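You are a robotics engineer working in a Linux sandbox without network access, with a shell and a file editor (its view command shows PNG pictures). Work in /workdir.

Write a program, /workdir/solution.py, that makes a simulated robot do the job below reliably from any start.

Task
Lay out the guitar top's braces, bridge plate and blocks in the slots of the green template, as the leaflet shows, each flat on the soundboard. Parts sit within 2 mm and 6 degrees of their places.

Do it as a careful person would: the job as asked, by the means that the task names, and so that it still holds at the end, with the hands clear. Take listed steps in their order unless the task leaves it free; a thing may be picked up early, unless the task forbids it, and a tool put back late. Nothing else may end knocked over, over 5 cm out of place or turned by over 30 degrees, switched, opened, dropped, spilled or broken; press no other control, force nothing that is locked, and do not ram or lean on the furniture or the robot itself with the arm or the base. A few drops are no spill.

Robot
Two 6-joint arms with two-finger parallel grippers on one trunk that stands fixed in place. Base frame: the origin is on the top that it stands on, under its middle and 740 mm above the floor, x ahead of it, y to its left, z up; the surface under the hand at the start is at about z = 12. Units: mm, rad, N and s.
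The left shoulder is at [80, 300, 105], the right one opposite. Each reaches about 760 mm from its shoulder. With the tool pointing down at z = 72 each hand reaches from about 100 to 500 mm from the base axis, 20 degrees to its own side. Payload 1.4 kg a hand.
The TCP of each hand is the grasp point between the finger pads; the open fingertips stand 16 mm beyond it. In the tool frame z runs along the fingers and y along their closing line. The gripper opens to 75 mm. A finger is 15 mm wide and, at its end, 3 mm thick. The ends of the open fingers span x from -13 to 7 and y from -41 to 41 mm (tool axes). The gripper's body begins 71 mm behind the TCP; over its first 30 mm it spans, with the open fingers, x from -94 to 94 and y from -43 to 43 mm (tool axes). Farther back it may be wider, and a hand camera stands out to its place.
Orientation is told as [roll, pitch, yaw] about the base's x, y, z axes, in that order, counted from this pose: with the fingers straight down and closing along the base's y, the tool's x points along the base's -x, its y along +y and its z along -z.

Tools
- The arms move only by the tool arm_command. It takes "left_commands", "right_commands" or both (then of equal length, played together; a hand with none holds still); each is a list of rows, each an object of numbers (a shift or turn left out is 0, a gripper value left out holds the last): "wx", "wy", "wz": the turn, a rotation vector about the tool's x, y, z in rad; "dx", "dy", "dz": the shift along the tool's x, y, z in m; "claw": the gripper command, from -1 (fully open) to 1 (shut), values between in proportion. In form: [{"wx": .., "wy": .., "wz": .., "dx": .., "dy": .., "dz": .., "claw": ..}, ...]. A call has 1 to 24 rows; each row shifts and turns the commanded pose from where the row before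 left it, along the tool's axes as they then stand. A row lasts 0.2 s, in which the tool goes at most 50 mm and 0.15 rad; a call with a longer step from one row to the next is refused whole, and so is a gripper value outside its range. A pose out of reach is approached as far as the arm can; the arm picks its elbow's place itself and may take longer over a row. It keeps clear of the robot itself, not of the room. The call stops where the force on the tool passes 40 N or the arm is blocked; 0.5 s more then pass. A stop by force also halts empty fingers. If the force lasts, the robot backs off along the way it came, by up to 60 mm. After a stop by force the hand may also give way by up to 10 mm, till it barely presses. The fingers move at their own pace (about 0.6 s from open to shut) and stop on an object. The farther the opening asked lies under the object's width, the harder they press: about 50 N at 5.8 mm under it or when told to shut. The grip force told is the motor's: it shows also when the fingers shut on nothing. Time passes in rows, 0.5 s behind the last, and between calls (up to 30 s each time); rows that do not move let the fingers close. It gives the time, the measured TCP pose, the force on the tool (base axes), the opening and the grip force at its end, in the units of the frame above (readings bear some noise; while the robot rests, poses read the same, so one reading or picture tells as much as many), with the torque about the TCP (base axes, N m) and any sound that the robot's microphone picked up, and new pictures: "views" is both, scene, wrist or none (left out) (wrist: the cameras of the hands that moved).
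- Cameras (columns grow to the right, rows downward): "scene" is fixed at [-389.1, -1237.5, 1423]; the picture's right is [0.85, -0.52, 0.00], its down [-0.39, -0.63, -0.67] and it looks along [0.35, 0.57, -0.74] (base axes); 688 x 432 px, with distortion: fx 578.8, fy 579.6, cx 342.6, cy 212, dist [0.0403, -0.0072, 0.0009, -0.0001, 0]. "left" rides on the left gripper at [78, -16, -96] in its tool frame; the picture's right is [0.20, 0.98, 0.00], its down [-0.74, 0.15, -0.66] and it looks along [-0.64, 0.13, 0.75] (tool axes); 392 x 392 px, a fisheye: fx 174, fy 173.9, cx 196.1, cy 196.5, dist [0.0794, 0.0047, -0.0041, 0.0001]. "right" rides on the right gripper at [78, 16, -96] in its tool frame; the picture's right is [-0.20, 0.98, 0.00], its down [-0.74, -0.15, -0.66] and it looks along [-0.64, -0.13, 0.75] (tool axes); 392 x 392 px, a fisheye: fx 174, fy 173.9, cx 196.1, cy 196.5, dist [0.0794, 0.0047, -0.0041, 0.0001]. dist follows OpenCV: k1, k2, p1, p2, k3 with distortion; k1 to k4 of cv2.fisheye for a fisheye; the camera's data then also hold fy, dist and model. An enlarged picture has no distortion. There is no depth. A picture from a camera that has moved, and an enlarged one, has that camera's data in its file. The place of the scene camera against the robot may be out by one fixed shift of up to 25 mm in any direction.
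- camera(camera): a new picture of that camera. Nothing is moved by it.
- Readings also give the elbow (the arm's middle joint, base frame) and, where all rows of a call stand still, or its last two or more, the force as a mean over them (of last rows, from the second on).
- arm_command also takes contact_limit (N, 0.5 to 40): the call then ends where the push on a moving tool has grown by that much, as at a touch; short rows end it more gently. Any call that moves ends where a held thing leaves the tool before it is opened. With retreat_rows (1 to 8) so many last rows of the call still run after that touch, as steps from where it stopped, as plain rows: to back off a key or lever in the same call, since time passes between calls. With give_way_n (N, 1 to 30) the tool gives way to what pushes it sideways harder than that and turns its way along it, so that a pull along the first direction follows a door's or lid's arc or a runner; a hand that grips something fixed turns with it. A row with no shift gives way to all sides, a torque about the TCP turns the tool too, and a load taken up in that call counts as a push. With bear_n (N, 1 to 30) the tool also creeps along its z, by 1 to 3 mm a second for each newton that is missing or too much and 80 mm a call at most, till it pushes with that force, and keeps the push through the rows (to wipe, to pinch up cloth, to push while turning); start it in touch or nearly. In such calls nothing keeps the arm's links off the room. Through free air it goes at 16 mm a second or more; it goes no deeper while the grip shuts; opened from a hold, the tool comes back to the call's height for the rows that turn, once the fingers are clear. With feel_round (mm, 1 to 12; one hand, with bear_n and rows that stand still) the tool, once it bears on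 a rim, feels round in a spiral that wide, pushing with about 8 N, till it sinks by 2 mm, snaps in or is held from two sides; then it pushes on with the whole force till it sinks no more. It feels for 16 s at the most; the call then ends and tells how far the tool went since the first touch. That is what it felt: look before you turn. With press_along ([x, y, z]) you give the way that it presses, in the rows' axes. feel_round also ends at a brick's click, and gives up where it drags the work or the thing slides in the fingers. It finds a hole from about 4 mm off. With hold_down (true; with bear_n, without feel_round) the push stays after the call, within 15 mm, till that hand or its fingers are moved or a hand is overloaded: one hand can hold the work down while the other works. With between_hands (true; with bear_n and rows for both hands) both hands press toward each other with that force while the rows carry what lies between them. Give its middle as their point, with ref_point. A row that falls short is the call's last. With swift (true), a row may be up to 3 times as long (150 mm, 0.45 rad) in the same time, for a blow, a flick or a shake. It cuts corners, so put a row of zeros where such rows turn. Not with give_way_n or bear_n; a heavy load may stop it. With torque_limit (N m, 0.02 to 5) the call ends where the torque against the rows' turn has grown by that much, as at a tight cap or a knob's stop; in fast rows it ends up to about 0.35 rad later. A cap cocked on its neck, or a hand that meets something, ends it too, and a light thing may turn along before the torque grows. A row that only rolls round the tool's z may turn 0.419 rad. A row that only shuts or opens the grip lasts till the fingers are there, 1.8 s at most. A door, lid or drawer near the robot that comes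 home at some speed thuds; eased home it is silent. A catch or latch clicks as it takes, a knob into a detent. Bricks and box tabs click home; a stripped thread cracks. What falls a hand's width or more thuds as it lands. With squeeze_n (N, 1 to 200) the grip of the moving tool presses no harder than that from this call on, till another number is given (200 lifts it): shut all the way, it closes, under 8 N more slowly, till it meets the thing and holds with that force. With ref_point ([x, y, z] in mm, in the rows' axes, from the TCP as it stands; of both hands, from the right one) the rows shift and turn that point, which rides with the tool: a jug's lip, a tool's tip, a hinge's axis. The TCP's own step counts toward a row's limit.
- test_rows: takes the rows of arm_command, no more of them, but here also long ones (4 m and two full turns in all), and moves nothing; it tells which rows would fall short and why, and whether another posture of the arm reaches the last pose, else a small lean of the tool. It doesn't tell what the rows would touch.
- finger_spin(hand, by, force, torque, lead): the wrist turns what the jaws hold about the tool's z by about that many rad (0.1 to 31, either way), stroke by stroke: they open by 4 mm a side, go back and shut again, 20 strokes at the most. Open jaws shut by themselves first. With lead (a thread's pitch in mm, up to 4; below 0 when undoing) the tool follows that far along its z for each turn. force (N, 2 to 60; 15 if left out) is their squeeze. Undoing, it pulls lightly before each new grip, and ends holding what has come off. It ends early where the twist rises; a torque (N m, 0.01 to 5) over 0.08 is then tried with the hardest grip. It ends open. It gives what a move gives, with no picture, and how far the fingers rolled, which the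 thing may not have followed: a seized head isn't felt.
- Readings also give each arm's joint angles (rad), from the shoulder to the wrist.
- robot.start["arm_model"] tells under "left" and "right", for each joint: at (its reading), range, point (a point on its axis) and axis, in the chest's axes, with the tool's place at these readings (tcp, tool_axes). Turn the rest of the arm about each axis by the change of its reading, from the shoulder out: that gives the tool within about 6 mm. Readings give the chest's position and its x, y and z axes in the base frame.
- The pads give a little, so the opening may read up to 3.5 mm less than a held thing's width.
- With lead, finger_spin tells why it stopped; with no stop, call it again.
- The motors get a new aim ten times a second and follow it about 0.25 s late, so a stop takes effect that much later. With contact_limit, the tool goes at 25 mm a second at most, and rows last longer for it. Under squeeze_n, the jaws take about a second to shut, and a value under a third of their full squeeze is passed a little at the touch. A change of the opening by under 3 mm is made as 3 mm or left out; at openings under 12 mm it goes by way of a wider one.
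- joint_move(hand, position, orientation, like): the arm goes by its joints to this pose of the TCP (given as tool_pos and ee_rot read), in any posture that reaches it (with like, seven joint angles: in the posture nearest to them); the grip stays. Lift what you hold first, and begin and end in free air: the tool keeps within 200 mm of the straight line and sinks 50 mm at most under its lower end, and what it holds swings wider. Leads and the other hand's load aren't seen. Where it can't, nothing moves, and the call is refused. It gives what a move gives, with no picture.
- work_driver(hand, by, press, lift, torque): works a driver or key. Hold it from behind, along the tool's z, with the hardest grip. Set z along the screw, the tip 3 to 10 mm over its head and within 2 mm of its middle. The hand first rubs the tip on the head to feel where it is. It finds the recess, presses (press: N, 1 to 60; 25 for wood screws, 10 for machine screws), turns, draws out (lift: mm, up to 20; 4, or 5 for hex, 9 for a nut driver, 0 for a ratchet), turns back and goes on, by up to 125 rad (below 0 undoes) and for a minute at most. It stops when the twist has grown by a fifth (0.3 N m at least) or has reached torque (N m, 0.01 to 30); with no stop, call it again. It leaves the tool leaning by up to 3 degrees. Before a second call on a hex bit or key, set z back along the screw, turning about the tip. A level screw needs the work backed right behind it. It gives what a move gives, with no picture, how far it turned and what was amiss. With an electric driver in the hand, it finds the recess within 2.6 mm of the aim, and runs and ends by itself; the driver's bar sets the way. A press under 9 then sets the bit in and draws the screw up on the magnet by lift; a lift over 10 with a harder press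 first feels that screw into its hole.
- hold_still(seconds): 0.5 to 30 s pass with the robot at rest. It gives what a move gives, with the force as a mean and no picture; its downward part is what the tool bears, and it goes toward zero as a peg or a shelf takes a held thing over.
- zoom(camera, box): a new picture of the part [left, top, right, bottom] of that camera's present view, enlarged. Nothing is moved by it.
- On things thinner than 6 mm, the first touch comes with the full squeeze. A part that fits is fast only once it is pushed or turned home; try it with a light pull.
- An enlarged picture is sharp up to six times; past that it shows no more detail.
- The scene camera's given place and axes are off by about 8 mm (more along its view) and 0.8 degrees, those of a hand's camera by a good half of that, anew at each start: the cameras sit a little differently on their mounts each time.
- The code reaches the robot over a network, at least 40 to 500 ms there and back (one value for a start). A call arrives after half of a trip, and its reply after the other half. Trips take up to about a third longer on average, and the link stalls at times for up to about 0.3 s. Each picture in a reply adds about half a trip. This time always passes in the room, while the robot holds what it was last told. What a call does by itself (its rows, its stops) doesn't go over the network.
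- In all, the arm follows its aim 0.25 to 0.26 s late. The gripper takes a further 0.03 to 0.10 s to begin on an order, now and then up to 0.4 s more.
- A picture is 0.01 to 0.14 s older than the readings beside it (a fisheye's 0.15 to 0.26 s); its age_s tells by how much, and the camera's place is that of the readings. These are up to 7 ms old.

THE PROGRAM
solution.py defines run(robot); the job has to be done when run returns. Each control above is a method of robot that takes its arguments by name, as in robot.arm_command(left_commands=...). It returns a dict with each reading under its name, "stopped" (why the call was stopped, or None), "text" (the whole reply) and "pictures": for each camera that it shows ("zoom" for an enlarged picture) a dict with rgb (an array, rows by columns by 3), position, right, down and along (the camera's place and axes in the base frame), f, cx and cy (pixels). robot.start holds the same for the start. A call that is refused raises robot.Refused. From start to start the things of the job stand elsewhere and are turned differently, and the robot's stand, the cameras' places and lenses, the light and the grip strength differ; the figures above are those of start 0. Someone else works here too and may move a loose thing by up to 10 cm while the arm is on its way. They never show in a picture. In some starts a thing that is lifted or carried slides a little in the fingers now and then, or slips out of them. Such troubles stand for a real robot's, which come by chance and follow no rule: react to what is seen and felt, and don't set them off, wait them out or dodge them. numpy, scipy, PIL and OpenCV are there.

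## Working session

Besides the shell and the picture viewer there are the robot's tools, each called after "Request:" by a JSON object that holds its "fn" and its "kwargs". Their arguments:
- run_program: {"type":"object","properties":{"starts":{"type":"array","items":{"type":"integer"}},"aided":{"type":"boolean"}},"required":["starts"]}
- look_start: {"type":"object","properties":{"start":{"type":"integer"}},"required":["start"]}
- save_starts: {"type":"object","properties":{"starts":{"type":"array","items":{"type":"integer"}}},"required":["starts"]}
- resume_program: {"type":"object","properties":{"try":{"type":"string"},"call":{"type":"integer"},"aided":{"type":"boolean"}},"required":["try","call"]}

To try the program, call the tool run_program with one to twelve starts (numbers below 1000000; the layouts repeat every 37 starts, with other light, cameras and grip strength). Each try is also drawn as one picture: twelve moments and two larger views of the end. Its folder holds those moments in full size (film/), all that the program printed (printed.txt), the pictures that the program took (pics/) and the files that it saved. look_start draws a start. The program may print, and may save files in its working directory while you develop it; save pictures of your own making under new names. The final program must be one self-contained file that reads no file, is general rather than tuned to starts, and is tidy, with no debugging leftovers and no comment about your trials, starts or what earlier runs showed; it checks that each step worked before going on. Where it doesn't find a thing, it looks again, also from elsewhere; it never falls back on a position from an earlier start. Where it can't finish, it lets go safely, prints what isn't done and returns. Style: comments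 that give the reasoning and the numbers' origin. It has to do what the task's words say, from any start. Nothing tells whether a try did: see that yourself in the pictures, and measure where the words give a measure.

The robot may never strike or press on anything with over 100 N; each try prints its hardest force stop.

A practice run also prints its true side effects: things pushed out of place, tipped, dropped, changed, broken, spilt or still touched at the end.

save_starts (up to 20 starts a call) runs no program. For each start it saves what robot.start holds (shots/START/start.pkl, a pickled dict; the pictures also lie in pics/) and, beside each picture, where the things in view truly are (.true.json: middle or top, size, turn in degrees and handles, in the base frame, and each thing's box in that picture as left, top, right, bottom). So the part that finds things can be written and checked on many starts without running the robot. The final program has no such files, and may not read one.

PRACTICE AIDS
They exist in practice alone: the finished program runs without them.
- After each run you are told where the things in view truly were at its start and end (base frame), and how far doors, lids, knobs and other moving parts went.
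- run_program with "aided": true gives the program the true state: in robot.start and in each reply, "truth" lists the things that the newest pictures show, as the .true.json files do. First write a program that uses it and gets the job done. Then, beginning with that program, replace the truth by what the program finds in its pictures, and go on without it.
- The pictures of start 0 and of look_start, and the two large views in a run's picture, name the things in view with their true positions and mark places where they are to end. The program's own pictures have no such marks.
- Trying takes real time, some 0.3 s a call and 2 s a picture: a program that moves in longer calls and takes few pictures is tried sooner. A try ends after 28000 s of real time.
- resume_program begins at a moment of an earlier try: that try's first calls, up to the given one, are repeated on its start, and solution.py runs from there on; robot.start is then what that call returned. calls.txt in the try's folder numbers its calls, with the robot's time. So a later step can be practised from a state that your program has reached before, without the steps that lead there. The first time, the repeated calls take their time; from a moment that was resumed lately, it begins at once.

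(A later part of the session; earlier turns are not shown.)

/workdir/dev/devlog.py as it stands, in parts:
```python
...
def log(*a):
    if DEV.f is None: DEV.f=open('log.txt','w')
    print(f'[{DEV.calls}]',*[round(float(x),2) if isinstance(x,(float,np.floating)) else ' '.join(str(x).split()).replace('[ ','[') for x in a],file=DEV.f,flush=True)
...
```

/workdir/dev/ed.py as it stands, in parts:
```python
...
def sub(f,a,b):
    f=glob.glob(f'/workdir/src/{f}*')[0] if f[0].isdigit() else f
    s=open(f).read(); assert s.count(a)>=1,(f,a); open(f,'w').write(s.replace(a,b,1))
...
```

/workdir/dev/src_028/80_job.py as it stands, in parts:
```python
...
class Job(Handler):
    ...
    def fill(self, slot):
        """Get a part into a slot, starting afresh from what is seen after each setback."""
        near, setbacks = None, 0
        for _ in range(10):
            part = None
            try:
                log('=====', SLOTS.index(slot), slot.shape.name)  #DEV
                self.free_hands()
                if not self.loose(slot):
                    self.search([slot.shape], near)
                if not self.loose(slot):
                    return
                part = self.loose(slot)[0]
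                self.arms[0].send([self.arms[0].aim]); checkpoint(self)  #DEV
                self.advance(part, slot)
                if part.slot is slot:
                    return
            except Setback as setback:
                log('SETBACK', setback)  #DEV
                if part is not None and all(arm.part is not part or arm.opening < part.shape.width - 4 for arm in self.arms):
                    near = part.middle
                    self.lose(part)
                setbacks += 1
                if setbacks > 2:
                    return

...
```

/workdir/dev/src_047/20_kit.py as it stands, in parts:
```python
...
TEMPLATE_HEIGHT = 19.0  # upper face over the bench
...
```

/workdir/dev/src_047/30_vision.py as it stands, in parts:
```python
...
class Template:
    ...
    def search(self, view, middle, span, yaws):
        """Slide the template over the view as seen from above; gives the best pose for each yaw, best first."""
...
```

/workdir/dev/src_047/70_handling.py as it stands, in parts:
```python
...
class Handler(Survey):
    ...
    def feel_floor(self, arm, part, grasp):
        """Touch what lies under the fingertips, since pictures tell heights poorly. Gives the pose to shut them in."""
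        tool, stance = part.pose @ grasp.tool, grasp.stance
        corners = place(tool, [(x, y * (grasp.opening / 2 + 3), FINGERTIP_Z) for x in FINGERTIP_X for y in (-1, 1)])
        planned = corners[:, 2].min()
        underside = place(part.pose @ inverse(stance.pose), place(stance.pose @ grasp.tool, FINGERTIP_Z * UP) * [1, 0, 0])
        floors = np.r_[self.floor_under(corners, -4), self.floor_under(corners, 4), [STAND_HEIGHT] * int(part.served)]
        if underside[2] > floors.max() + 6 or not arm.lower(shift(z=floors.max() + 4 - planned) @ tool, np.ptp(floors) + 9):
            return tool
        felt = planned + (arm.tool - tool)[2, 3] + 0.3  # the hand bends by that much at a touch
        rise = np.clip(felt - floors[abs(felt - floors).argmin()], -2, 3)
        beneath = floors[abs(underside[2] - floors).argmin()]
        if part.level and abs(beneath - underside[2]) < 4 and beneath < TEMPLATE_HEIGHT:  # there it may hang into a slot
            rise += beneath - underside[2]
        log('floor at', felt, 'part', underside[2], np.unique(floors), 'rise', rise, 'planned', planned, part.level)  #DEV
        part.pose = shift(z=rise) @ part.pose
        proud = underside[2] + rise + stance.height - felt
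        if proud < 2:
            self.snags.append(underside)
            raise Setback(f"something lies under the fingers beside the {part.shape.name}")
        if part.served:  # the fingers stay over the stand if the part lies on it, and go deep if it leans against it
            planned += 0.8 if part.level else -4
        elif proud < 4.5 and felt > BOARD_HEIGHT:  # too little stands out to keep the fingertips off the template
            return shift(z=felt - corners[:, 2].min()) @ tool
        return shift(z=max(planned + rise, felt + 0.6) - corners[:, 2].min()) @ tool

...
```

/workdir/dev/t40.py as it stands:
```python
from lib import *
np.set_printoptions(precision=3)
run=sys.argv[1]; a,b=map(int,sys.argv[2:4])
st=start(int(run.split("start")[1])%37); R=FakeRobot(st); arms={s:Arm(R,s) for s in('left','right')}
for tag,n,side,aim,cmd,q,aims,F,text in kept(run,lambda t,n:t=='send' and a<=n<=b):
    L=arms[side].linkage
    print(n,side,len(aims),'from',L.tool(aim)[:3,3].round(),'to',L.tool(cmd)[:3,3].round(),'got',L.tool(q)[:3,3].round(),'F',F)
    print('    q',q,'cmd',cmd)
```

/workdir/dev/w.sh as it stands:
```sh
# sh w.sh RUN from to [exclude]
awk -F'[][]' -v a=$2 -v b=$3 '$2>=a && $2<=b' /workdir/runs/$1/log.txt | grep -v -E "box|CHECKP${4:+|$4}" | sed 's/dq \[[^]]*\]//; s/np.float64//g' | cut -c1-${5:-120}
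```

View /workdir/view/a.png

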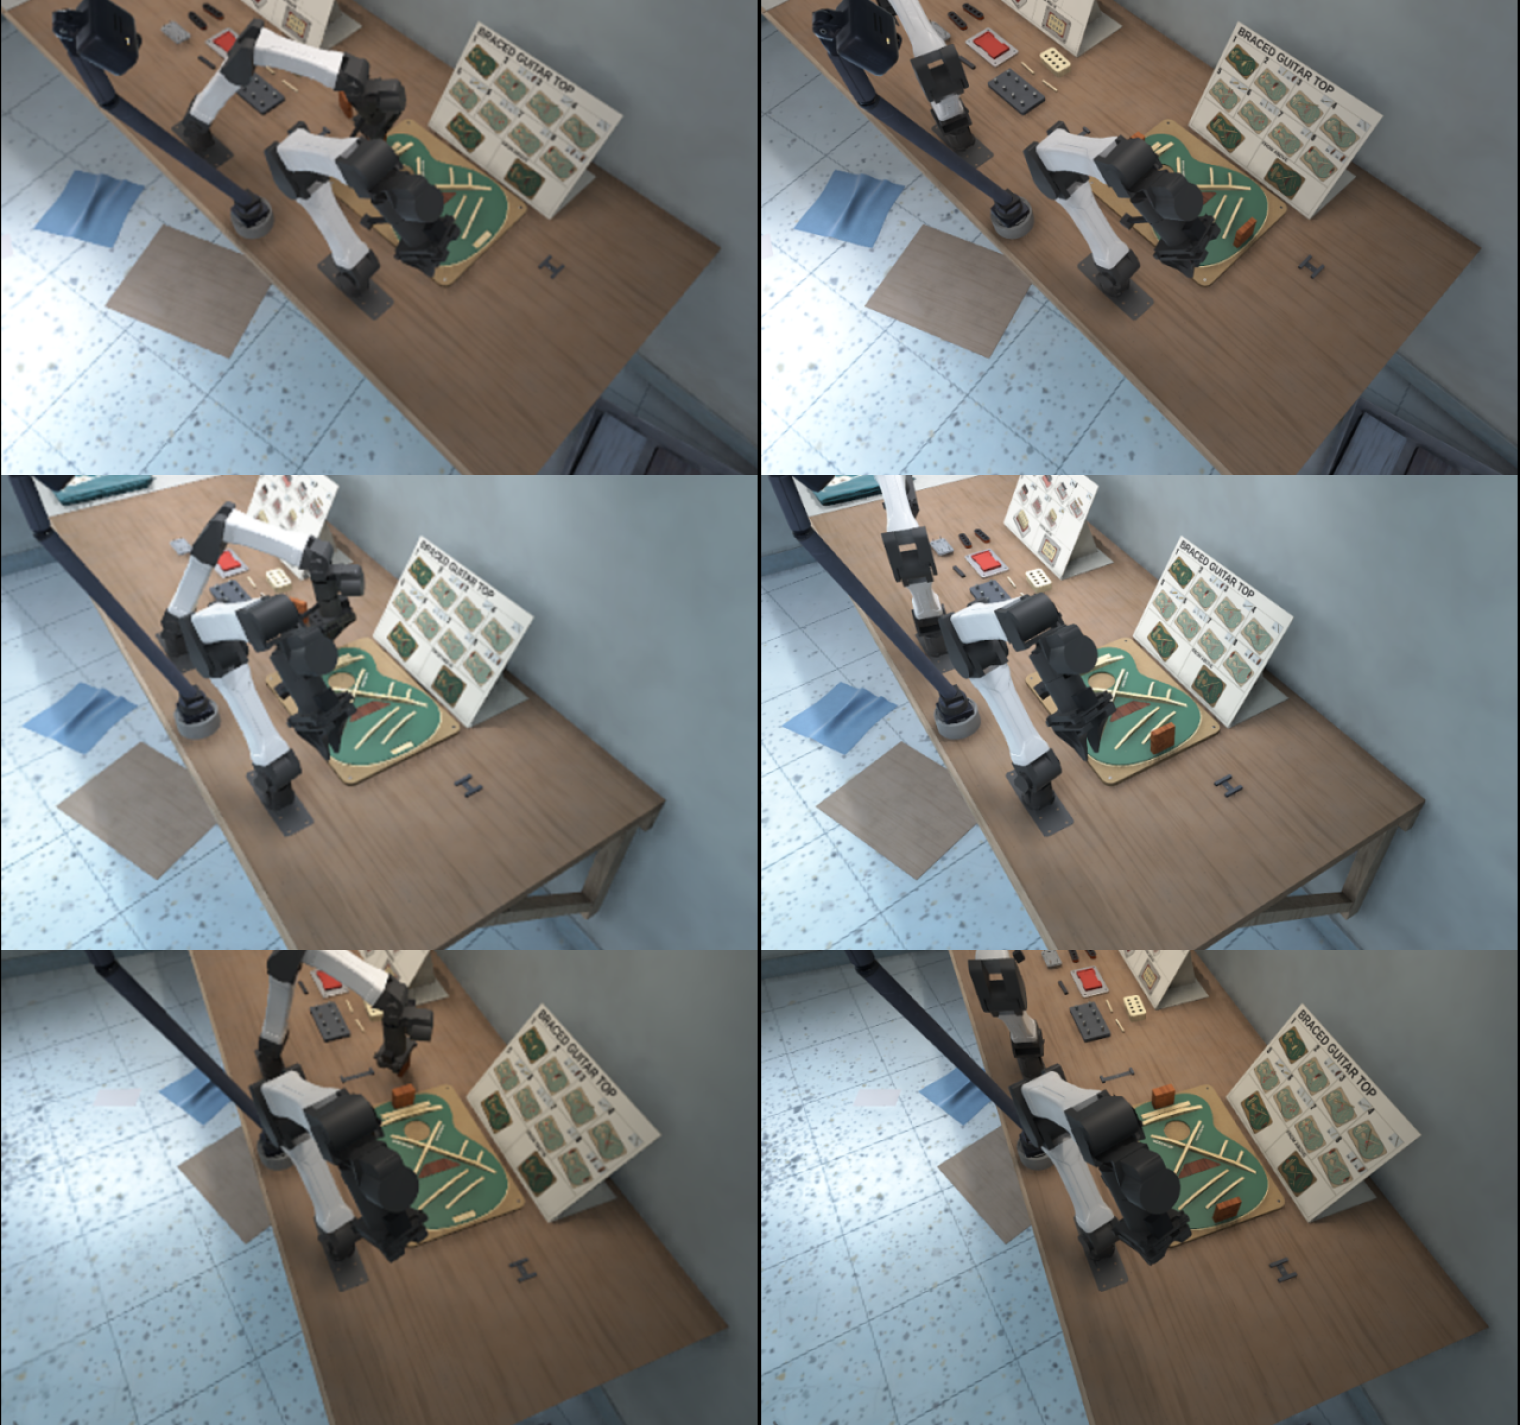

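```bash
cd /workdir && cat src/40_arm.py; sh dev/w.sh 047_start46 165 225 'glide|settle' 150 | head -30;  sh dev/w.sh 047_start51 155 215 'glide|settle' 150 | head -30
```

```text
# ----------------------------------------------------------------------------------------------
# An arm: its moves, its camera and its calibration
# ----------------------------------------------------------------------------------------------

class Setback(Exception):
    """A step did not work; whoever catches this looks at things anew."""


class Arm:
    """`q`, `goal` and `aim` are joint angles as read, as wanted and as commanded."""

    FULL_OPENING = 75.0
    DROPPED = "the part has left the hand"
    bench_warmth = 0.3  #DEV
    FOLDED = np.array([0, -0.55, 1.35, 1.68, 0, 0])  # the hand 300 mm up and within 240 mm of the foot
    LEVERS = np.array([450, 450, 350, 260, 200, 160])  # about the hand's way for each rad of a joint
    ROW_UNITS = np.array([1000, 1000, 1000, 1, 1, 1])
    FRICTION = np.array([1.5, 2.5, 2, 9, 9, 8]) / 1000  # how far each joint stops short of its aim

    def __init__(self, robot, side):
        start = robot.start
        self.robot, self.side = robot, side
        chest = frame(np.transpose(start["chest axes"]), start["chest position"])
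        self.linkage = Linkage(start["arm_model"][side], chest)
        self.zero, self.stand = np.zeros(6), np.eye(4)  # the errors of the joints' zeros and of the foot
        self.bench_warmth = 0.3  # how warm its camera shows the bench's colour
        self.part = self.grip = None  # what it holds, and that part's pose in the tool's frame
        self.stance = None  # in which it took that part
        self.bumps = []  # postures that it has failed to reach
        self.note(start)
        self.aim = self.goal = self.q
        self.first_picture = start["pictures"][side]
        self.mount = self.finger_mount = inverse(self.linkage.tool(self.q)) @ View(self.first_picture).pose

    def folded(self, azimuth=1.3, spin=0.0):
        """A folded posture, by default the one out of the other arm's way. Angles count toward its own side."""
        return self.FOLDED + np.sign(self.linkage.foot[1]) * np.array([azimuth, 0, 0, 0, 0, spin])

    def note(self, reply):
        read = frame(Rotation.from_euler("xyz", reply[f"{self.side}_ee_rot"]).as_matrix(), reply[f"{self.side}_tool_pos"])
        self.q = self.linkage.solve(read @ TOOL_DOWN)
        self.opening = reply[f"{self.side}_width"]
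        self.force = np.array(reply.get(f"{self.side}_mean force", reply[f"{self.side}_ft_force"]))
        if self.part is not None:
            self.part.pose = self.tool @ self.grip

    def frames(self, q):
        """Where the links truly are at these readings."""
        return [self.stand @ pose for pose in self.linkage.frames(q + self.zero + self.linkage.sag(q))]

    @property
    def tool(self):
        return self.frames(self.q)[-1]

    def solve(self, tool):
        """The readings at which the tool truly has these poses."""
        q = self.linkage.solve(inverse(self.stand) @ tool) - self.zero
        return q - self.linkage.sag(q - self.linkage.sag(q))

    def room(self, q):
        """The angle left to the nearest limit, be it of a reading or of the joint itself."""
        return np.minimum(self.linkage.room(q), self.linkage.room(q + self.zero))

    def play(self, aims, opening=None, **options):
        """Play one row for each of up to 24 aims. If the arm does not get there, gives the reason."""
        rows, commanded = [], self.linkage.tool(self.aim)
        for pose in self.linkage.tool(aims):
            # The robot rounds a row to 0.1 mm and 0.1 mrad; the next row makes up for that.
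            step = (to_twist(inverse(commanded) @ pose) / self.ROW_UNITS).round(4)
            commanded = commanded @ from_twist(step * self.ROW_UNITS)
            rows.append(dict(zip(("dx", "dy", "dz", "wx", "wy", "wz"), step.tolist())))
        if opening is not None:
            rows[0]["claw"] = float(np.clip(1 - 2 * opening / self.FULL_OPENING, -1, 1))
        try:
            reply = self.robot.arm_command(**{f"{self.side}_commands": rows}, **options)
        except self.robot.Refused as refusal:
            return str(refusal)
        self.note(reply)
        keep('send', self.side, self.aim, self.linkage.solve(commanded), self.q, aims, self.force, reply['text'])  #DEV
        stopped = reply["stopped"] or next((reply[key] for key in reply if "out of reach" in key), None)
        self.aim = self.q if stopped else self.linkage.solve(commanded)  # a stop makes the robot aim where it is
        if self.part is not None and (self.opening < self.stance.width - 4 or "left the tool" in str(stopped)):
            self.part = self.grip = None
            return self.DROPPED
        if not stopped and norm((self.linkage.tool(self.q) - commanded)[:3, 3]) > 20:
            return "the hand is far from its aim"
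        return stopped

    def send(self, aims, opening=None, **options):
        """Play rows for all aims. If the arm meets something, note where, and back off along the way it came."""
        aims = np.array([self.aim, *aims])
        for first in range(1, len(aims), 24):
            reason = self.play(aims[first:first + 24], opening, **options)
            if reason and reason != self.DROPPED:
                passed = norm((aims[:first + 24] - self.q) * self.LEVERS).argmin()
                self.bumps += [self.q, aims[min(passed + 2, len(aims) - 1)]]
                self.play(self.paced([self.aim, *aims[passed::-1][:4]], 35)[:24])
            if reason:
                log('stop', reason)  #DEV
                self.goal = self.aim
                raise Setback(f"the {self.side} arm was stopped: {reason}")

    def paced(self, corners, pace):
        """A posture for each row of a way through corners, at up to `pace` mm a row, easing in and out."""
        dense = np.vstack([corners[:1], *(np.linspace(a, b, 21)[1:] for a, b in zip(corners, corners[1:]))])
        poses = self.linkage.tool(dense)
        steps = to_twist(inverse(poses[:-1]) @ poses[1:])
        effort = np.r_[0, np.cumsum(np.maximum(norm(steps[:, :3]) / pace, norm(steps[:, 3:]) / (0.025 + pace / 400)))]
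        count = int(np.ceil(effort[-1])) + 2
        speeds = np.minimum(np.minimum(np.arange(1, count + 1), np.arange(count, 0, -1)), 3)
        marks = np.cumsum(speeds) / speeds.sum() * effort[-1]
        return np.transpose([np.interp(marks, effort, angles) for angles in dense.T])

    def follow(self, postures, pace=35.0, rest=3):
        """Go through postures and come to rest."""
        if self.linkage.room(postures[-1]) < -0.03:
            raise Setback(f"the {self.side} arm does not reach that far")
        aims, lead = [], self.aim - self.goal
        for goal in self.paced([self.goal, *postures], pace):
            # Each joint is aimed ahead by what its friction holds it back.
            lead = np.clip(lead + 10 * (goal - self.goal), -self.FRICTION, self.FRICTION)
            self.goal = goal
            aims.append(np.clip(goal + lead, self.linkage.low, self.linkage.high))
        self.send([*aims, *[aims[-1]] * rest])

    def settle(self):
        """Shake the friction out of the joints, which shows where the robot really aims.

        All rows are relative, so without this a small difference would never be made good.
        """
        self.send([self.goal + self.FRICTION * size for size in np.repeat([2.5, -2, 1.5, -1.1, 0.7, 0], 2)])
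        off = to_twist(inverse(self.linkage.tool(self.aim)) @ self.linkage.tool(self.q))
        log('settle', tw(from_twist(off)))  #DEV
        trust = 1 if norm(off * [1, 1, 1, 200, 200, 200]) > 2.5 else 0.5  # any call scatters by half a mm
        self.aim = self.goal = self.aim + trust * (self.q - self.aim)

    def glide(self, *tools, pace=12.0, rest=1):
        """Go through tool poses that lie near each other."""
        self.follow(self.solve(np.array(tools)), pace, rest)
        log('glide off', (self.tool - tools[-1])[:3, 3].round(1), 'dq', (1000 * (self.q - self.goal)).round(), 'F', self.force)  #DEV

    def reach(self, tool):
        """Glide to a pose, and edge the aim on till the height is right to half a mm."""
        self.glide(tool)
        for _ in range(5):
            off = (self.tool - tool)[2, 3]
            if abs(off) < 0.5:
                break
            self.send([self.aim + self.solve(shift(z=-0.8 * np.clip(off, -2, 2)) @ tool) - self.goal] * 2)

    def lift(self, tool):
        """Rise to a pose, or, if that is out of reach, about as high by leaning the upper arm back."""
        posture = self.solve(tool)
        if self.room(posture) < 0.02:
            lever = norm(self.tool[:2, 3] - self.linkage.foot[:2])
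            posture = self.goal - np.eye(6)[1] * min((tool - self.tool)[2, 3] / lever, 0.3)
        self.follow([np.clip(posture, self.linkage.low + 0.02, self.linkage.high - 0.02)], 12)

    def lower(self, tool, depth):
        """Come down to a pose and go on by steps till the hand lags and bears on something."""
        self.glide(tool, pace=6)
        free_force, free_lag = min(self.force[2], 3), min((self.tool - tool)[2, 3], 1)
        for sunk in np.arange(2, depth + 1.5, 1.5):
            self.glide(shift(z=-sunk) @ tool)
            lag = (self.tool - tool)[2, 3] + sunk
            if lag - free_lag > 1.3 and self.force[2] - free_force > 3:
                return True
            free_lag = min(free_lag, (lag + free_lag) / 2)
        return False

    def open_to(self, opening, squeeze=200):
        self.send([self.aim] * 3, opening, squeeze_n=squeeze)

    def look(self):
        return View(self.robot.camera(camera=self.side)["pictures"][self.side], self)

    def zoom(self, points, least=0.19):
        """An enlarged view of the points, at least so many rad to each side (0.19 is six times)."""
        lens = View(self.first_picture, self)

        def window(points):
            local = place(inverse(lens.pose), points)
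            plane = local[:, :2] / np.maximum(local[:, 2:], 0.05 * norm(local)[:, None])
            return np.array([plane.min(0), plane.max(0)])

        # The picture spans the box's corners without the fisheye's bend, so work back from that span.
        low, high = np.clip(window(points), -1.9, 1.9)
        middle = (low + high) / 2
        wanted = middle + np.array([[-1], [1]]) * np.clip(0.55 * max(high - low), least * np.hypot(1, norm(middle)), 1.3)
        centre = lens.project(place(lens.pose, (*middle, 1)))
        box = least_squares(lambda box: (window(lens.eye + lens.rays(box[[[0, 1], [0, 3], [2, 1], [2, 3]]])) - wanted).ravel(),
                            np.clip(np.r_[centre - 8, centre + 8], 1, lens.size[0] - 1), bounds=(0, lens.size[0])).x
        log('box', box, wanted.ravel())  #DEV
        return View(self.robot.zoom(camera=self.side, box=box.tolist())["pictures"]["zoom"], self)

    def find_mount(self):
        """See where the camera truly sits by looking at the fingers at three openings."""
        views = []
        for opening in (self.FULL_OPENING, 40, 10):
            self.open_to(opening)
            views.append(self.zoom(place(self.tool, [(7, y, z) for y in (-42, 42) for z in (20, -10)])))
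        fit = Fingers().fit(views)
        log('mount', self.side, fit.share, tw(inverse(views[0].tool) @ fit.pose))  #DEV
        if fit.share > 0.7:
            self.mount = self.finger_mount = inverse(fit.pose) @ views[0].pose
        return fit.share > 0.7


class Calibration:
    """The errors of both arms and the template's pose, from sightings of the template and the bench."""

    # How large an arm's errors may well be: joint zeros, the pose of its foot, its camera's mount.
    SPREAD = np.array([0.02, 0.012, 0.012, 0.04, 0.04, 0.04, 8, 4, 2, 0.01, 0.025, 0.001, 0.2, 0.2, 0.2, 0.006, 0.006, 0.006])

    def __init__(self, arms, template_pose):
        self.arms, self.template_pose = arms, template_pose
        self.sightings = {arm.side: [] for arm in arms}
        self.levels = {arm.side: [] for arm in arms}
        self.values = np.r_[template_pose[:3, 3], yaw_of(template_pose), np.zeros(len(self.SPREAD) * len(arms))]

    def add(self, view, fit):
        camera = inverse(fit.pose) @ view.pose
        # The fit's uncertainty, carried over to the camera, plus the arm's own play (1 mm, 4 mrad).
        back = camera[:3, :3].T
        carry = np.block([[back, back @ np.cross(camera[:3, 3], np.eye(3))], [np.zeros((3, 3)), back]])
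        spread = carry @ inverse(fit.information) @ carry.T + np.diag([1] * 3 + [0.004 ** 2] * 3)
        self.sightings[view.side].append((view.q, camera, inverse(np.linalg.cholesky(spread))))

    def add_level(self, arm, point, doubt):
        """Note that a point, as the arm now sees or feels it, lies on the bench."""
        self.levels[arm.side].append((arm.q, place(inverse(arm.tool), [point]), doubt))

    @staticmethod
    def unpack(arm, errors):
        foot = shift(*arm.linkage.foot)
        return errors[:6], foot @ from_twist(errors[6:12]) @ inverse(foot), from_twist(errors[12:]) @ arm.finger_mount

    def misfit(self, values):
        template = flat_pose(*values[:4])
        misfits = [[(values[2] - TEMPLATE_HEIGHT) / 0.3]]
        for arm, errors in zip(self.arms, values[4:].reshape(len(self.arms), -1)):
            zero, stand, mount = self.unpack(arm, errors)
            misfits.append(errors / self.SPREAD)
            if self.sightings[arm.side]:
                q, cameras, weights = map(np.array, zip(*self.sightings[arm.side]))
                tools = stand @ arm.linkage.tool(q + zero + arm.linkage.sag(q))
                misfits.append((weights @ to_twist(inverse(template @ cameras) @ tools @ mount)[..., None]).ravel())
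            if self.levels[arm.side]:
                q, points, doubts = map(np.array, zip(*self.levels[arm.side]))
                tools = stand @ arm.linkage.tool(q + zero + arm.linkage.sag(q))
                misfits.append(place_each(tools, points)[:, 0, 2] / doubts)
        return np.concatenate(misfits)

    def solve(self):
        self.values = least_squares(self.misfit, self.values, loss="soft_l1", f_scale=2, x_scale="jac", max_nfev=15).x
        self.template_pose = flat_pose(*self.values[:4])
        for arm, errors in zip(self.arms, self.values[4:].reshape(len(self.arms), -1)):
            arm.zero, arm.stand, arm.mount = self.unpack(arm, errors)
[166] laid True [-0.5 -0.8 0.2 -0.2 0.2 0. ]
[169] ===== 0 flat brace [479.1 128.6 0.1 0. 0. -4.2]
[170] plan direct flat brace 0.06 left [1.6 0. 20. 180. -8. 180. ]
[174] track flat brace 1.0 60 [0.9 1.3 0.2 0.1 -0.5 0.2] z 0.25
[176] track flat brace 0.83 48 [0.5 1.1 -0.5 -0. 0.1 0.1] z -0.23
[181] floor at -0.01 part -0.22 [0.] rise 0.22 planned 2.95 True
[188] shut 0.0 [-0.4 -0.1 -3.5 0.1 -0. 0.1]
[188] SETBACK the fingers missed the flat brace
[191] explore [480. 130. 0.]
[193] sight left 0.99 167 [0.49 3.92 0.65 0.28 -0.21 0.21]
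[195] sight left 0.96 208 [1. 4.12 -4.67 0.43 0.5 0.19]
[196] recognise pale [496. 133. 7.] 139 [('flat brace', 0.54, 0.97, [2.6, -0.2, -0.6]), ('flat brace', 0.55, 0.97, [2.4, -1.3, 0.5]), ('flat brace', 0
[196] ===== 0 flat brace [479.7 133.3 2.6 -0.2 -0.6 175.7]
[197] plan relay flat brace inf 3.36 left True 0.16 0.09 15.0 [370. 160. 0. 0. 0. -94.4]
[199] sight left 1.0 37 [0.83 0.67 0.24 0.08 0.07 -0.37]
[203] track flat brace 1.0 50 [0. 2.7 -1. -0.1 0.3 0.4] z 1.58
[205] track flat brace 0.83 44 [0.1 1.1 -0.1 -0. 0. -0.2] z 1.48
[214] floor at 0.2 part 1.58 [0. 8.] rise -1.38 planned 1.52 True
[219] shut 13.9 [1.1 -1. 0.6 0.1 0.1 0.2]
[221] track flat brace 1.0 30 [-0.8 -0.1 0.1 0. 0.1 -0.1] z 46.3
[158] track flat brace 0.86 60 [-2.9 -1.3 1.1 -0.1 0. -0.1] z 3.68
[160] track flat brace 0.87 61 [-0. 0.2 0.1 -0. -0.1 -0.1] z 3.74
[169] floor at 1.78 part 3.75 [0. 8.] rise -1.97 planned 3.62 True
[175] shut 5.3 [2.1 -0.3 0. 0. 0.4 0.1]
[175] SETBACK the fingers missed the flat brace
[178] explore [210. 100. 0.]
[185] recognise pale [195. 82. 7.] 146 [('flat brace', 0.5, 0.97, [8.0, 90.5, 0.0]), ('flat brace', 0.53, 0.97, [8.0, 90.7, -0.5]), ('flat brace', 0.5
[188] recognise pale [191. 82. 7.] 146 [('flat brace', 0.15, 1.0, [8.3, 89.1, 0.3]), ('flat brace', 2.49, 0.53, [-3.7, 1.9, 1.2]), ('flat brace', 2.64
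[188] confirmed [('flat brace', 0.78, array([8. , 89.5, -0. ])), ('flat brace', 0.8, array([7.9, 89.3, 0.5])), ('flat brace', 0.81, array([7.9, 89.3, 
[188] ===== 0 flat brace [200.7 93.1 8.3 89.1 0.3 36. ]
[189] plan handover flat brace 579 -7.83 left [-20.1 9.5 3.3 -90. 0. -170. ] [39.1 0. 16.4 180. -5. 180. ] [192.8 -10.5 110.4 45. 0. -30.1]
[193] track flat brace 1.0 43 [0.5 0.1 1.6 0. -0.1 -0. ] z 8.48
[195] track flat brace 0.92 47 [0.8 0.5 -0. -0. 0.2 -0. ] z 8.95
[204] floor at 1.37 part 1.62 [0. 8.] rise -0.24 planned 1.45 True
[208] shut 5.6 [0.2 -0. -0.5 0.1 0.1 0.2]
[210] track flat brace 1.0 26 [-0.8 0. -0. 0.1 -0.4 -0.1] z 53.06
[215] track flat brace 0.87 55 [0.7 0.7 -0.4 -0.4 -0.7 0.3] z 109.66
```

```bash
cd /workdir && sh dev/w.sh 047_start52 375 520 'glide|settle|sight' 150 | head -70
```

```text
[375] plan direct upper cross brace 0.22 right [-21.5 -0. 21.1 180. -5. -0. ]
[380] track upper cross brace 0.9 73 [1.5 0.3 0.4 -0.4 -0. 0.1] z 4.49
[382] track upper cross brace 0.86 59 [-0.4 0.8 0.2 -0.1 0. -0.2] z 4.68
[390] floor at 13.78 part 4.72 [0. 12. 19.] rise 1.78 planned 11.16 True
[394] shut 6.6 [0.5 0.7 -0.4 -0.2 -0. -0.1]
[396] track upper cross brace 1.0 45 [-0.1 -0. -0. 0.6 0.5 0.2] z 45.34
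[401] track upper cross brace 1.0 46 [0.2 -0. -0. 0.3 0.3 0.1] z 38.55
[403] side [[-3.2 0.1 -1.5] [-0.7 4.7 35.8]] F [-2. -5. 1.]
[404] end [[-1.7 -0.5 -9.3] [2.5 -1. 39.1]] F [-3. 5. 1.]
[406] home [[0.1 -0.3 2.6] [0.1 -0.9 2.3]] F [-3. 3. 15.]
[406] OFF upper cross brace [0.1 0.6 2.5] [0. 4.9 14.5] tips 8.66
[410] track upper cross brace 1.0 46 [-0. -0.1 -0. -0.1 0.4 -0.1] z 40.33
[412] side [[-0.4 -0.5 -0.5] [2.1 3.6 36. ]] F [-0. -6. -0.]
[413] end [[-1.8 -0.5 -9.9] [2.6 1.6 39.2]] F [-8. 2. 2.]
[415] home [[-0. 0.5 2.9] [-0. 0.5 2.9]] F [-3. 2. 17.]
[415] OFF upper cross brace [-0. 0.5 2.9] [3.4 1.3 17. ] tips 8.78
[419] track upper cross brace 1.0 46 [-0.1 -0.1 -0. -0.5 0.4 -0.1] z 40.49
[421] side [[-3.6 0.1 -2. ] [-1.1 5.8 35. ]] F [-1. -5. 2.]
[422] end [[-2.1 -0.1 -9.1] [2.1 -1.5 39.2]] F [-5. -1. 3.]
[424] home [[-0.5 0.8 2.3] [-0.5 -0.4 1.8]] F [-3. 3. 15.]
[424] OFF upper cross brace [-0.4 -0.3 2.1] [0.3 4. 15.4] tips 8.91
[428] track upper cross brace 1.0 46 [-0.2 0.1 0. -0.1 0.2 0.1] z 39.74
[430] side [[-2.4 1.6 -4.8] [0.5 3.5 35.2]] F [2. -4. 3.]
[431] end [[1.1 1.4 -7.4] [4.8 2.6 38.4]] F [-5. 2. -0.]
[433] home [[0.8 0. 2.5] [0.8 0.7 2.5]] F [5. 3. 18.]
[433] OFF upper cross brace [-0.8 -0.4 2.5] [1.4 6.1 17.6] tips 8.94
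[437] track upper cross brace 1.0 45 [-0.4 -0. -0. 0. 0.4 0. ] z 39.84
[439] side [[-0.2 0.3 -0.2] [2.1 2.8 35.5]] F [0. -5. 1.]
[440] end [[-1.6 0.5 -9.4] [2.5 1.4 38.3]] F [-6. 2. 2.]
[442] home [[0.1 0.9 2.7] [0.1 0.6 1.4]] F [-5. 1. 16.]
[442] OFF upper cross brace [0.1 0.8 2.1] [3.9 3.3 16.3] tips 9.08
[442] SETBACK the upper cross brace does not go into its slot
[449] laid True [-1.4 -0.9 4.7 -0.1 0.2 0.2]
[452] explore [150. -480. 0.]
[457] recognise pale [147. -461. 7.] 281 [('lower cross brace', 1.09, 0.86, [2.8, -0.6, 0.0]), ('lower cross brace', 3.37, 0.39, [4.3, 90.6, -0.0])]
[458] notch [-0. 0. 0.02 0.23] [151.3 -481.5 2.8 -0.6 -0. -88.6]
[458] ===== 3 upper cross brace [149.5 -481.5 2.8 0.6 -0. 91.5]
[459] plan direct upper cross brace 0.17 right [-11.1 -0. 21.5 180. -10. -0. ]
[463] track upper cross brace 1.0 87 [1.3 0.4 0. 0. 0. -0.3] z 2.81
[465] track upper cross brace 1.0 72 [-0.2 -0.1 -0.2 0. 0. 0.1] z 2.59
[468] floor at 2.45 part 2.59 [0.] rise -0.13 planned 8.93 True
[470] shut 7.0 [0.7 -0.1 -0.7 0. -0.2 -0. ]
[472] track upper cross brace 0.71 34 [0.1 0.2 0. -0.3 0.3 0.4] z 46.05
[478] track upper cross brace 1.0 48 [0.2 0.1 0. -0. 0.1 -0.1] z 38.76
[480] side [[-2.9 -0.6 -1.9] [-0.4 5.4 34.6]] F [-3. -4. 2.]
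[481] end [[-0.7 -1. -9.1] [3.3 -2.3 37.6]] F [-2. 4. 2.]
[483] home [[1. 0.3 0.8] [1. -0.3 -2.3]] F [1. 3. 6.]
[483] OFF upper cross brace [1. -0. -0.7] [-3.1 1.2 5.9] tips 7.34
[498] track upper cross brace 0.95 190 [0.8 0.2 0.5 0.5 0. -0. ] z 15.4
[498] INSPECT upper cross brace 3 [0.8 0.2 0.6]
[498] ===== 4 long finger brace [43.6 -495.6 2.9 -0. -0.2 129. ]
[499] plan direct long finger brace 0.37 right [3.8 -0. 23.6 180. 20. 0. ]
[505] track long finger brace 0.98 57 [0.3 -1.3 -0.4 0. -0. -0. ] z 2.49
[507] track long finger brace 1.0 58 [0.2 0.3 -0.5 0. -0. -0.1] z 1.96
[511] floor at 1.0 part 1.95 [0.] rise -0.95 planned 7.98 True
[513] shut 5.8 [1.2 -0.2 -0.6 0.4 0.1 0.5]
[515] track long finger brace 1.0 24 [-0.5 0.2 0. 0.1 -0.1 0.2] z 46.38
```

```bash
cd /workdir/dev && python t40.py 047_start46 176 189 | cut -c1-200; python - <<'EOF'
import glob,re,numpy as np
R=[];S=[]
for f in sorted(glob.glob('/workdir/runs/04[07]_start*/log.txt')):
    for l in open(f):
        m=re.search(r'floor at (\S+) part (\S+) \[0\.\] rise \S+ planned \S+ True',l)
        if m: R.append((float(m[1]),float(m[2])))
        m=re.search(r'\] shut (\S+) \[ ?(.*)\]',l)
        if m: S.append(float(m[2].split()[2]))
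R=np.array(R); print(len(R),R.mean(0),R.std(0),np.polyfit(*R.T,1),np.percentile(R[:,1]-R[:,0],[0,1,5,50,95,99,100]))
print(np.percentile(S,[0,1,5,50,95,99,100]))
EOF
```

```text
177 left 4 from [490. 132.  25.] to [491. 131.  19.] got [490. 131.  20.] F [-7.6  2.3 -0.8]
    q [-0.362  0.835  0.807  1.347  0.04   0.289] cmd [-0.361  0.84   0.802  1.348  0.036  0.279]
178 left 4 from [491. 131.  19.] to [491. 130.  17.] got [490. 131.  19.] F [ 0.1 -0.5  1.5]
    q [-0.361  0.837  0.807  1.347  0.04   0.288] cmd [-0.362  0.841  0.809  1.34   0.036  0.279]
179 left 4 from [491. 130.  17.] to [491. 130.  16.] got [489. 132.  17.] F [-1.6  1.   1.1]
    q [-0.361  0.838  0.813  1.346  0.04   0.286] cmd [-0.362  0.842  0.813  1.335  0.036  0.279]
180 left 4 from [491. 130.  16.] to [491. 130.  14.] got [489. 131.  17.] F [-8.2  3.5  0.7]
    q [-0.361  0.839  0.813  1.344  0.038  0.285] cmd [-0.362  0.842  0.818  1.33   0.036  0.279]
181 left 4 from [491. 130.  14.] to [491. 130.  13.] got [489. 131.  17.] F [-1.7  0.2  5.7]
    q [-0.361  0.841  0.811  1.346  0.037  0.285] cmd [-0.362  0.843  0.822  1.325  0.036  0.28 ]
182 left 4 from [491. 130.  13.] to [488. 132.  22.] got [488. 131.  18.] F [ 0.8  0.8 -2.1]
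    q [-0.362  0.831  0.82   1.342  0.036  0.286] cmd [-0.362  0.835  0.801  1.363  0.036  0.279]
183 left 2 from [488. 132.  22.] to [488. 132.  23.] got [488. 131.  19.] F [ 3.2 -0.8 -1.7]
    q [-0.362  0.831  0.819  1.346  0.036  0.286] cmd [-0.362  0.835  0.796  1.368  0.036  0.279]
184 left 2 from [488. 132.  23.] to [488. 132.  24.] got [488. 131.  19.] F [ 2.5 -1.2 -1.8]
    q [-0.362  0.831  0.818  1.347  0.036  0.286] cmd [-0.362  0.834  0.794  1.37   0.036  0.279]
185 left 2 from [488. 132.  24.] to [488. 132.  24.] got [489. 131.  21.] F [-2.2  0.6 -2.8]
    q [-0.362  0.832  0.809  1.353  0.036  0.285] cmd [-0.362  0.834  0.792  1.372  0.036  0.279]
186 left 2 from [488. 132.  24.] to [488. 132.  23.] got [489. 132.  21.] F [ 2.4 -1.4  0.2]
    q [-0.36   0.831  0.811  1.353  0.036  0.286] cmd [-0.362  0.835  0.795  1.369  0.036  0.279]
187 left 2 from [488. 132.  23.] to [488. 132.  22.] got [489. 131.  23.] F [-7.7  2.3 -1. ]
    q [-0.362  0.834  0.798  1.363  0.037  0.284] cmd [-0.362  0.835  0.798  1.366  0.036  0.279]
188 left 3 from [488. 132.  22.] to [488. 132.  22.] got [489. 131.  24.] F [-7.82  3.04 -0.77]
    q [-0.363  0.835  0.793  1.365  0.038  0.285] cmd [-0.362  0.835  0.798  1.366  0.036  0.279]
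189 left 4 from [488. 132.  22.] to [488. 130.  25.] got [488. 130.  24.] F [ 4.3 -2.3  2. ]
    q [-0.363  0.83   0.799  1.365  0.036  0.285] cmd [-0.363  0.833  0.791  1.374  0.029  0.277]
325 [1.38784615 1.34067692] [1.37552104 1.36364247] [0.44431124 0.72404128] [-14.23    -5.6584  -1.754    0.02     1.782    2.5708   3.79  ]
[-3.8   -3.3   -1.9   -0.3    0.76   1.236  2.3  ]
```

```bash
cd /workdir && PYTHONPATH=dev python - <<'EOF'
from ed import *
sub('70','''        beneath = floors[abs(underside[2] - floors).argmin()]
        if part.level and abs(beneath - underside[2]) < 4 and beneath < TEMPLATE_HEIGHT:  # there it may hang into a slot
''','''        beneath = floors[abs(floors + rise - underside[2]).argmin()]
        if part.level and abs(beneath + rise - underside[2]) < 4 and beneath < TEMPLATE_HEIGHT:  # there it may hang into a slot
''')
sub('40','''        for _ in range(5):
            off = (self.tool - tool)[2, 3]''','''        for _ in range(10):
            off = (self.tool - tool)[2, 3]''')
sub('40','-0.8 * np.clip(off, -2, 2)) @ tool) - self.goal] * 2)','-0.6 * np.clip(off, -2, 2)) @ tool) - self.goal] * 4)')
EOF
sed -n 1,400p src/10_geometry.py; cat build.py
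```

```text
import collections
import contextlib
import functools
import itertools

import cv2
import numpy as np
from scipy.linalg import block_diag
from scipy.ndimage import distance_transform_edt, gaussian_filter1d, map_coordinates
from scipy.optimize import least_squares
from scipy.sparse.csgraph import dijkstra
from scipy.spatial import ConvexHull
from scipy.spatial.transform import Rotation

# ----------------------------------------------------------------------------------------------
# Geometry. Units are mm and rad; a pose is a 4 x 4 matrix.
# ----------------------------------------------------------------------------------------------

UP = np.array([0.0, 0.0, 1.0])
TOOL_DOWN = np.diag([-1.0, 1.0, -1.0, 1.0])  # the tool's axes at zero roll, pitch and yaw


def shift(x=0.0, y=0.0, z=0.0):
    """A translation; arrays give a stack of them."""
    pose = np.tile(np.eye(4), np.broadcast(x, y, z).shape + (1, 1))
    pose[..., 0, 3], pose[..., 1, 3], pose[..., 2, 3] = x, y, z
    return pose


def turn(axis, angle):
    """A rotation about x, y or z (axis 0, 1, 2); an array gives a stack of them."""
    i, j = (axis + 1) % 3, (axis + 2) % 3
    pose = np.tile(np.eye(4), np.shape(angle) + (1, 1))
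    pose[..., i, i] = pose[..., j, j] = np.cos(angle)
    pose[..., j, i] = np.sin(angle)
    pose[..., i, j] = -pose[..., j, i]
    return pose


def flat_pose(x, y, z, yaw):
    return shift(x, y, z) @ turn(2, yaw)


def frame(axes, origin):
    """The pose whose axes are nearest to the given columns."""
    u, _, v = np.linalg.svd(axes)
    pose = shift(*origin)
    pose[:3, :3] = u @ v
    return pose


def aligning(a, b):
    """The least rotation that takes one direction to another."""
    axis = np.cross(a, b)
    return from_twist(np.r_[0, 0, 0, unit(axis) * np.arctan2(norm(axis), np.dot(a, b))])


def inverse(pose):
    return np.linalg.inv(pose)


def place(pose, points):
    return np.asarray(points, float) @ pose[:3, :3].T + pose[:3, 3]


def place_each(poses, points):
    return points @ np.swapaxes(poses[..., :3, :3], -1, -2) + poses[..., None, :3, 3]


def from_twist(twist):
    """A pose from six numbers: a shift and a rotation vector."""
    pose = np.eye(4)
    pose[:3, 3] = twist[:3]
    pose[:3, :3] = cv2.Rodrigues(np.array(twist[3:6], float))[0]
    return pose


def to_twist(pose):
    return np.concatenate([pose[..., :3, 3], Rotation.from_matrix(pose[..., :3, :3]).as_rotvec()], -1)


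def yaw_of(pose):
    return np.arctan2(pose[1, 0], pose[0, 0])


def norm(vectors):
    return np.linalg.norm(vectors, axis=-1)


def unit(vectors):
    return vectors / (norm(vectors)[..., None] + 1e-12)


def dot(a, b):
    return (a * b).sum(-1)


def wrap(angle):
    return (angle + np.pi) % (2 * np.pi) - np.pi


def grown(points, margin):
    return (points[:, None] + margin * np.vstack([np.eye(3), -np.eye(3)])).reshape(-1, 3)


def segment_distance(points, a, b):
    along = np.clip(dot(points - a, b - a) / (dot(b - a, b - a) + 1e-9), 0, 1)
    return norm(points - a - along[..., None] * (b - a))


def box_distance(points, pose, low, high):
    """Distance from a box given in the axes of a pose; below zero inside it."""
    local = place(inverse(pose), points)
    beyond = np.maximum(low - local, local - high)
    return norm(np.maximum(beyond, 0)) + np.minimum(beyond.max(-1), 0)


class Linkage:
    """Closed-form kinematics of one arm, with its lengths and ranges from the robot's arm_model.

    The six angles are: azimuth, three bends in the arm's upright plane, the hand's sideways
    lean and its spin. The last two axes meet in one point, the wrist, which lies in that plane.
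    """

    def __init__(self, model, chest):
        real = [i for i, (low, high) in enumerate(model["range"]) if high > low]
        points = place(chest, model["point"])[real]
        axes = np.array(model["axis"])[real] @ chest[:3, :3].T
        tool = chest @ frame(np.transpose(model["tool_axes"]), model["tcp"])
        wrist = points[5] + axes[5] * dot(points[4] - points[5], axes[5])
        self.foot = np.array([*points[0, :2], 0.0])
        self.shoulder = shift(norm(points[1, :2] - points[0, :2]), 0, points[1, 2])
        self.lengths = norm(np.diff([*points[1:4], wrist], axis=0))
        self.wrist_in_tool = place(inverse(tool), wrist)
        angles = self.solve(tool)
        sense = np.sign(dot(self.jacobian(angles)[3:].T, axes))
        spans = np.array(model["range"])[real] - np.array(model["at"])[real, None]
        self.low, self.high = np.sort(angles[:, None] + sense[:, None] * spans).T
        self.low[2] = 0.3  # a nearly straight elbow steers badly

    def frames(self, q):
        """The frames at the foot, shoulder, elbow, forearm's end, wrist and TCP."""
        q = np.asarray(q, float)
        foot = shift(*self.foot) @ turn(2, q[..., 0])
        shoulder = foot @ self.shoulder @ turn(1, q[..., 1])
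        elbow = shoulder @ shift(z=self.lengths[0]) @ turn(1, q[..., 2])
        forearm = elbow @ shift(z=self.lengths[1]) @ turn(1, q[..., 3] - np.pi)
        wrist = forearm @ shift(z=-self.lengths[2]) @ turn(0, q[..., 4])
        tool = wrist @ turn(2, q[..., 5]) @ TOOL_DOWN @ shift(*-self.wrist_in_tool)
        return foot, shoulder, elbow, forearm, wrist, tool

    def tool(self, q):
        return self.frames(q)[-1]

    def jacobian(self, q):
        """Shift of the TCP and turn of the tool (base axes) for each joint's turn."""
        frames = self.frames(q)
        columns = []
        for link, axis in ((0, 2), (1, 1), (2, 1), (3, 1), (4, 0), (4, 2)):
            direction = frames[link][:3, axis]
            columns.append([*np.cross(direction, frames[-1][:3, 3] - frames[link][:3, 3]), *direction])
        return np.transpose(columns)

    def solve(self, tool):
        """Joint angles for tool poses; for those out of reach the elbow comes out straight."""
        wrist = tool[..., :3, 3] + tool[..., :3, :3] @ self.wrist_in_tool - self.foot
        azimuth = np.arctan2(wrist[..., 1], wrist[..., 0])
        hand = turn(2, -azimuth) @ tool @ TOOL_DOWN
        pitch = np.arctan2(hand[..., 0, 2], hand[..., 2, 2])
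        lean = -np.arcsin(np.clip(hand[..., 1, 2], -1, 1))
        spin = np.arctan2(hand[..., 1, 0], hand[..., 1, 1])
        upper, fore, last = self.lengths
        out = norm(wrist[..., :2]) + last * np.sin(pitch) - self.shoulder[0, 3]
        up = wrist[..., 2] + last * np.cos(pitch) - self.shoulder[2, 3]
        cosine = (out ** 2 + up ** 2 - upper ** 2 - fore ** 2) / (2 * upper * fore)
        elbow = np.arccos(np.clip(cosine, -1, 1))
        shoulder = np.arctan2(out, up) - np.arctan2(fore * np.sin(elbow), upper + fore * np.cos(elbow))
        return np.stack([azimuth, shoulder, elbow, np.pi + pitch - shoulder - elbow, lean, spin], -1)

    def sag(self, q):
        """How far the joints give, unread, under the hand's weight: in proportion to its lever."""
        upper, fore, last = np.moveaxis(np.sin(np.cumsum(q[..., 1:4], -1)) * (self.lengths + (0, 0, 56)), -1, 0)
        levers = [0 * last, upper + fore + last, fore + last, last, -56 * np.sin(q[..., 4]), 0 * last]
        return np.stack(levers, -1) * [0, 3e-5, 3e-5, 8e-5, 24e-5, 0]  # rad per mm, measured with the cameras

    def room(self, q):
        """The angle left to the nearest limit."""
        return np.minimum(q - self.low, self.high - q).min(-1)
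"""python build.py [experiment.py] -> solution.py ; python build.py final -> without the DEV lines"""
import glob,sys,re
text=''.join(open(f).read() for f in sorted(glob.glob('/workdir/src/*.py')))
arg=sys.argv[1] if len(sys.argv)>1 else ''
if arg=='final':
    text=''.join(l for l in text.splitlines(True) if '#DEV' not in l)
else:
    text+='\n'+open('/workdir/dev/devlog.py').read()
    if arg: text+='\n'+open(arg).read()
    text+='\nrun=dev_wrap(run)\n'
compile(text,'solution.py','exec')
open('/workdir/solution.py','w').write(text); print(len(text.splitlines()),'lines')
```

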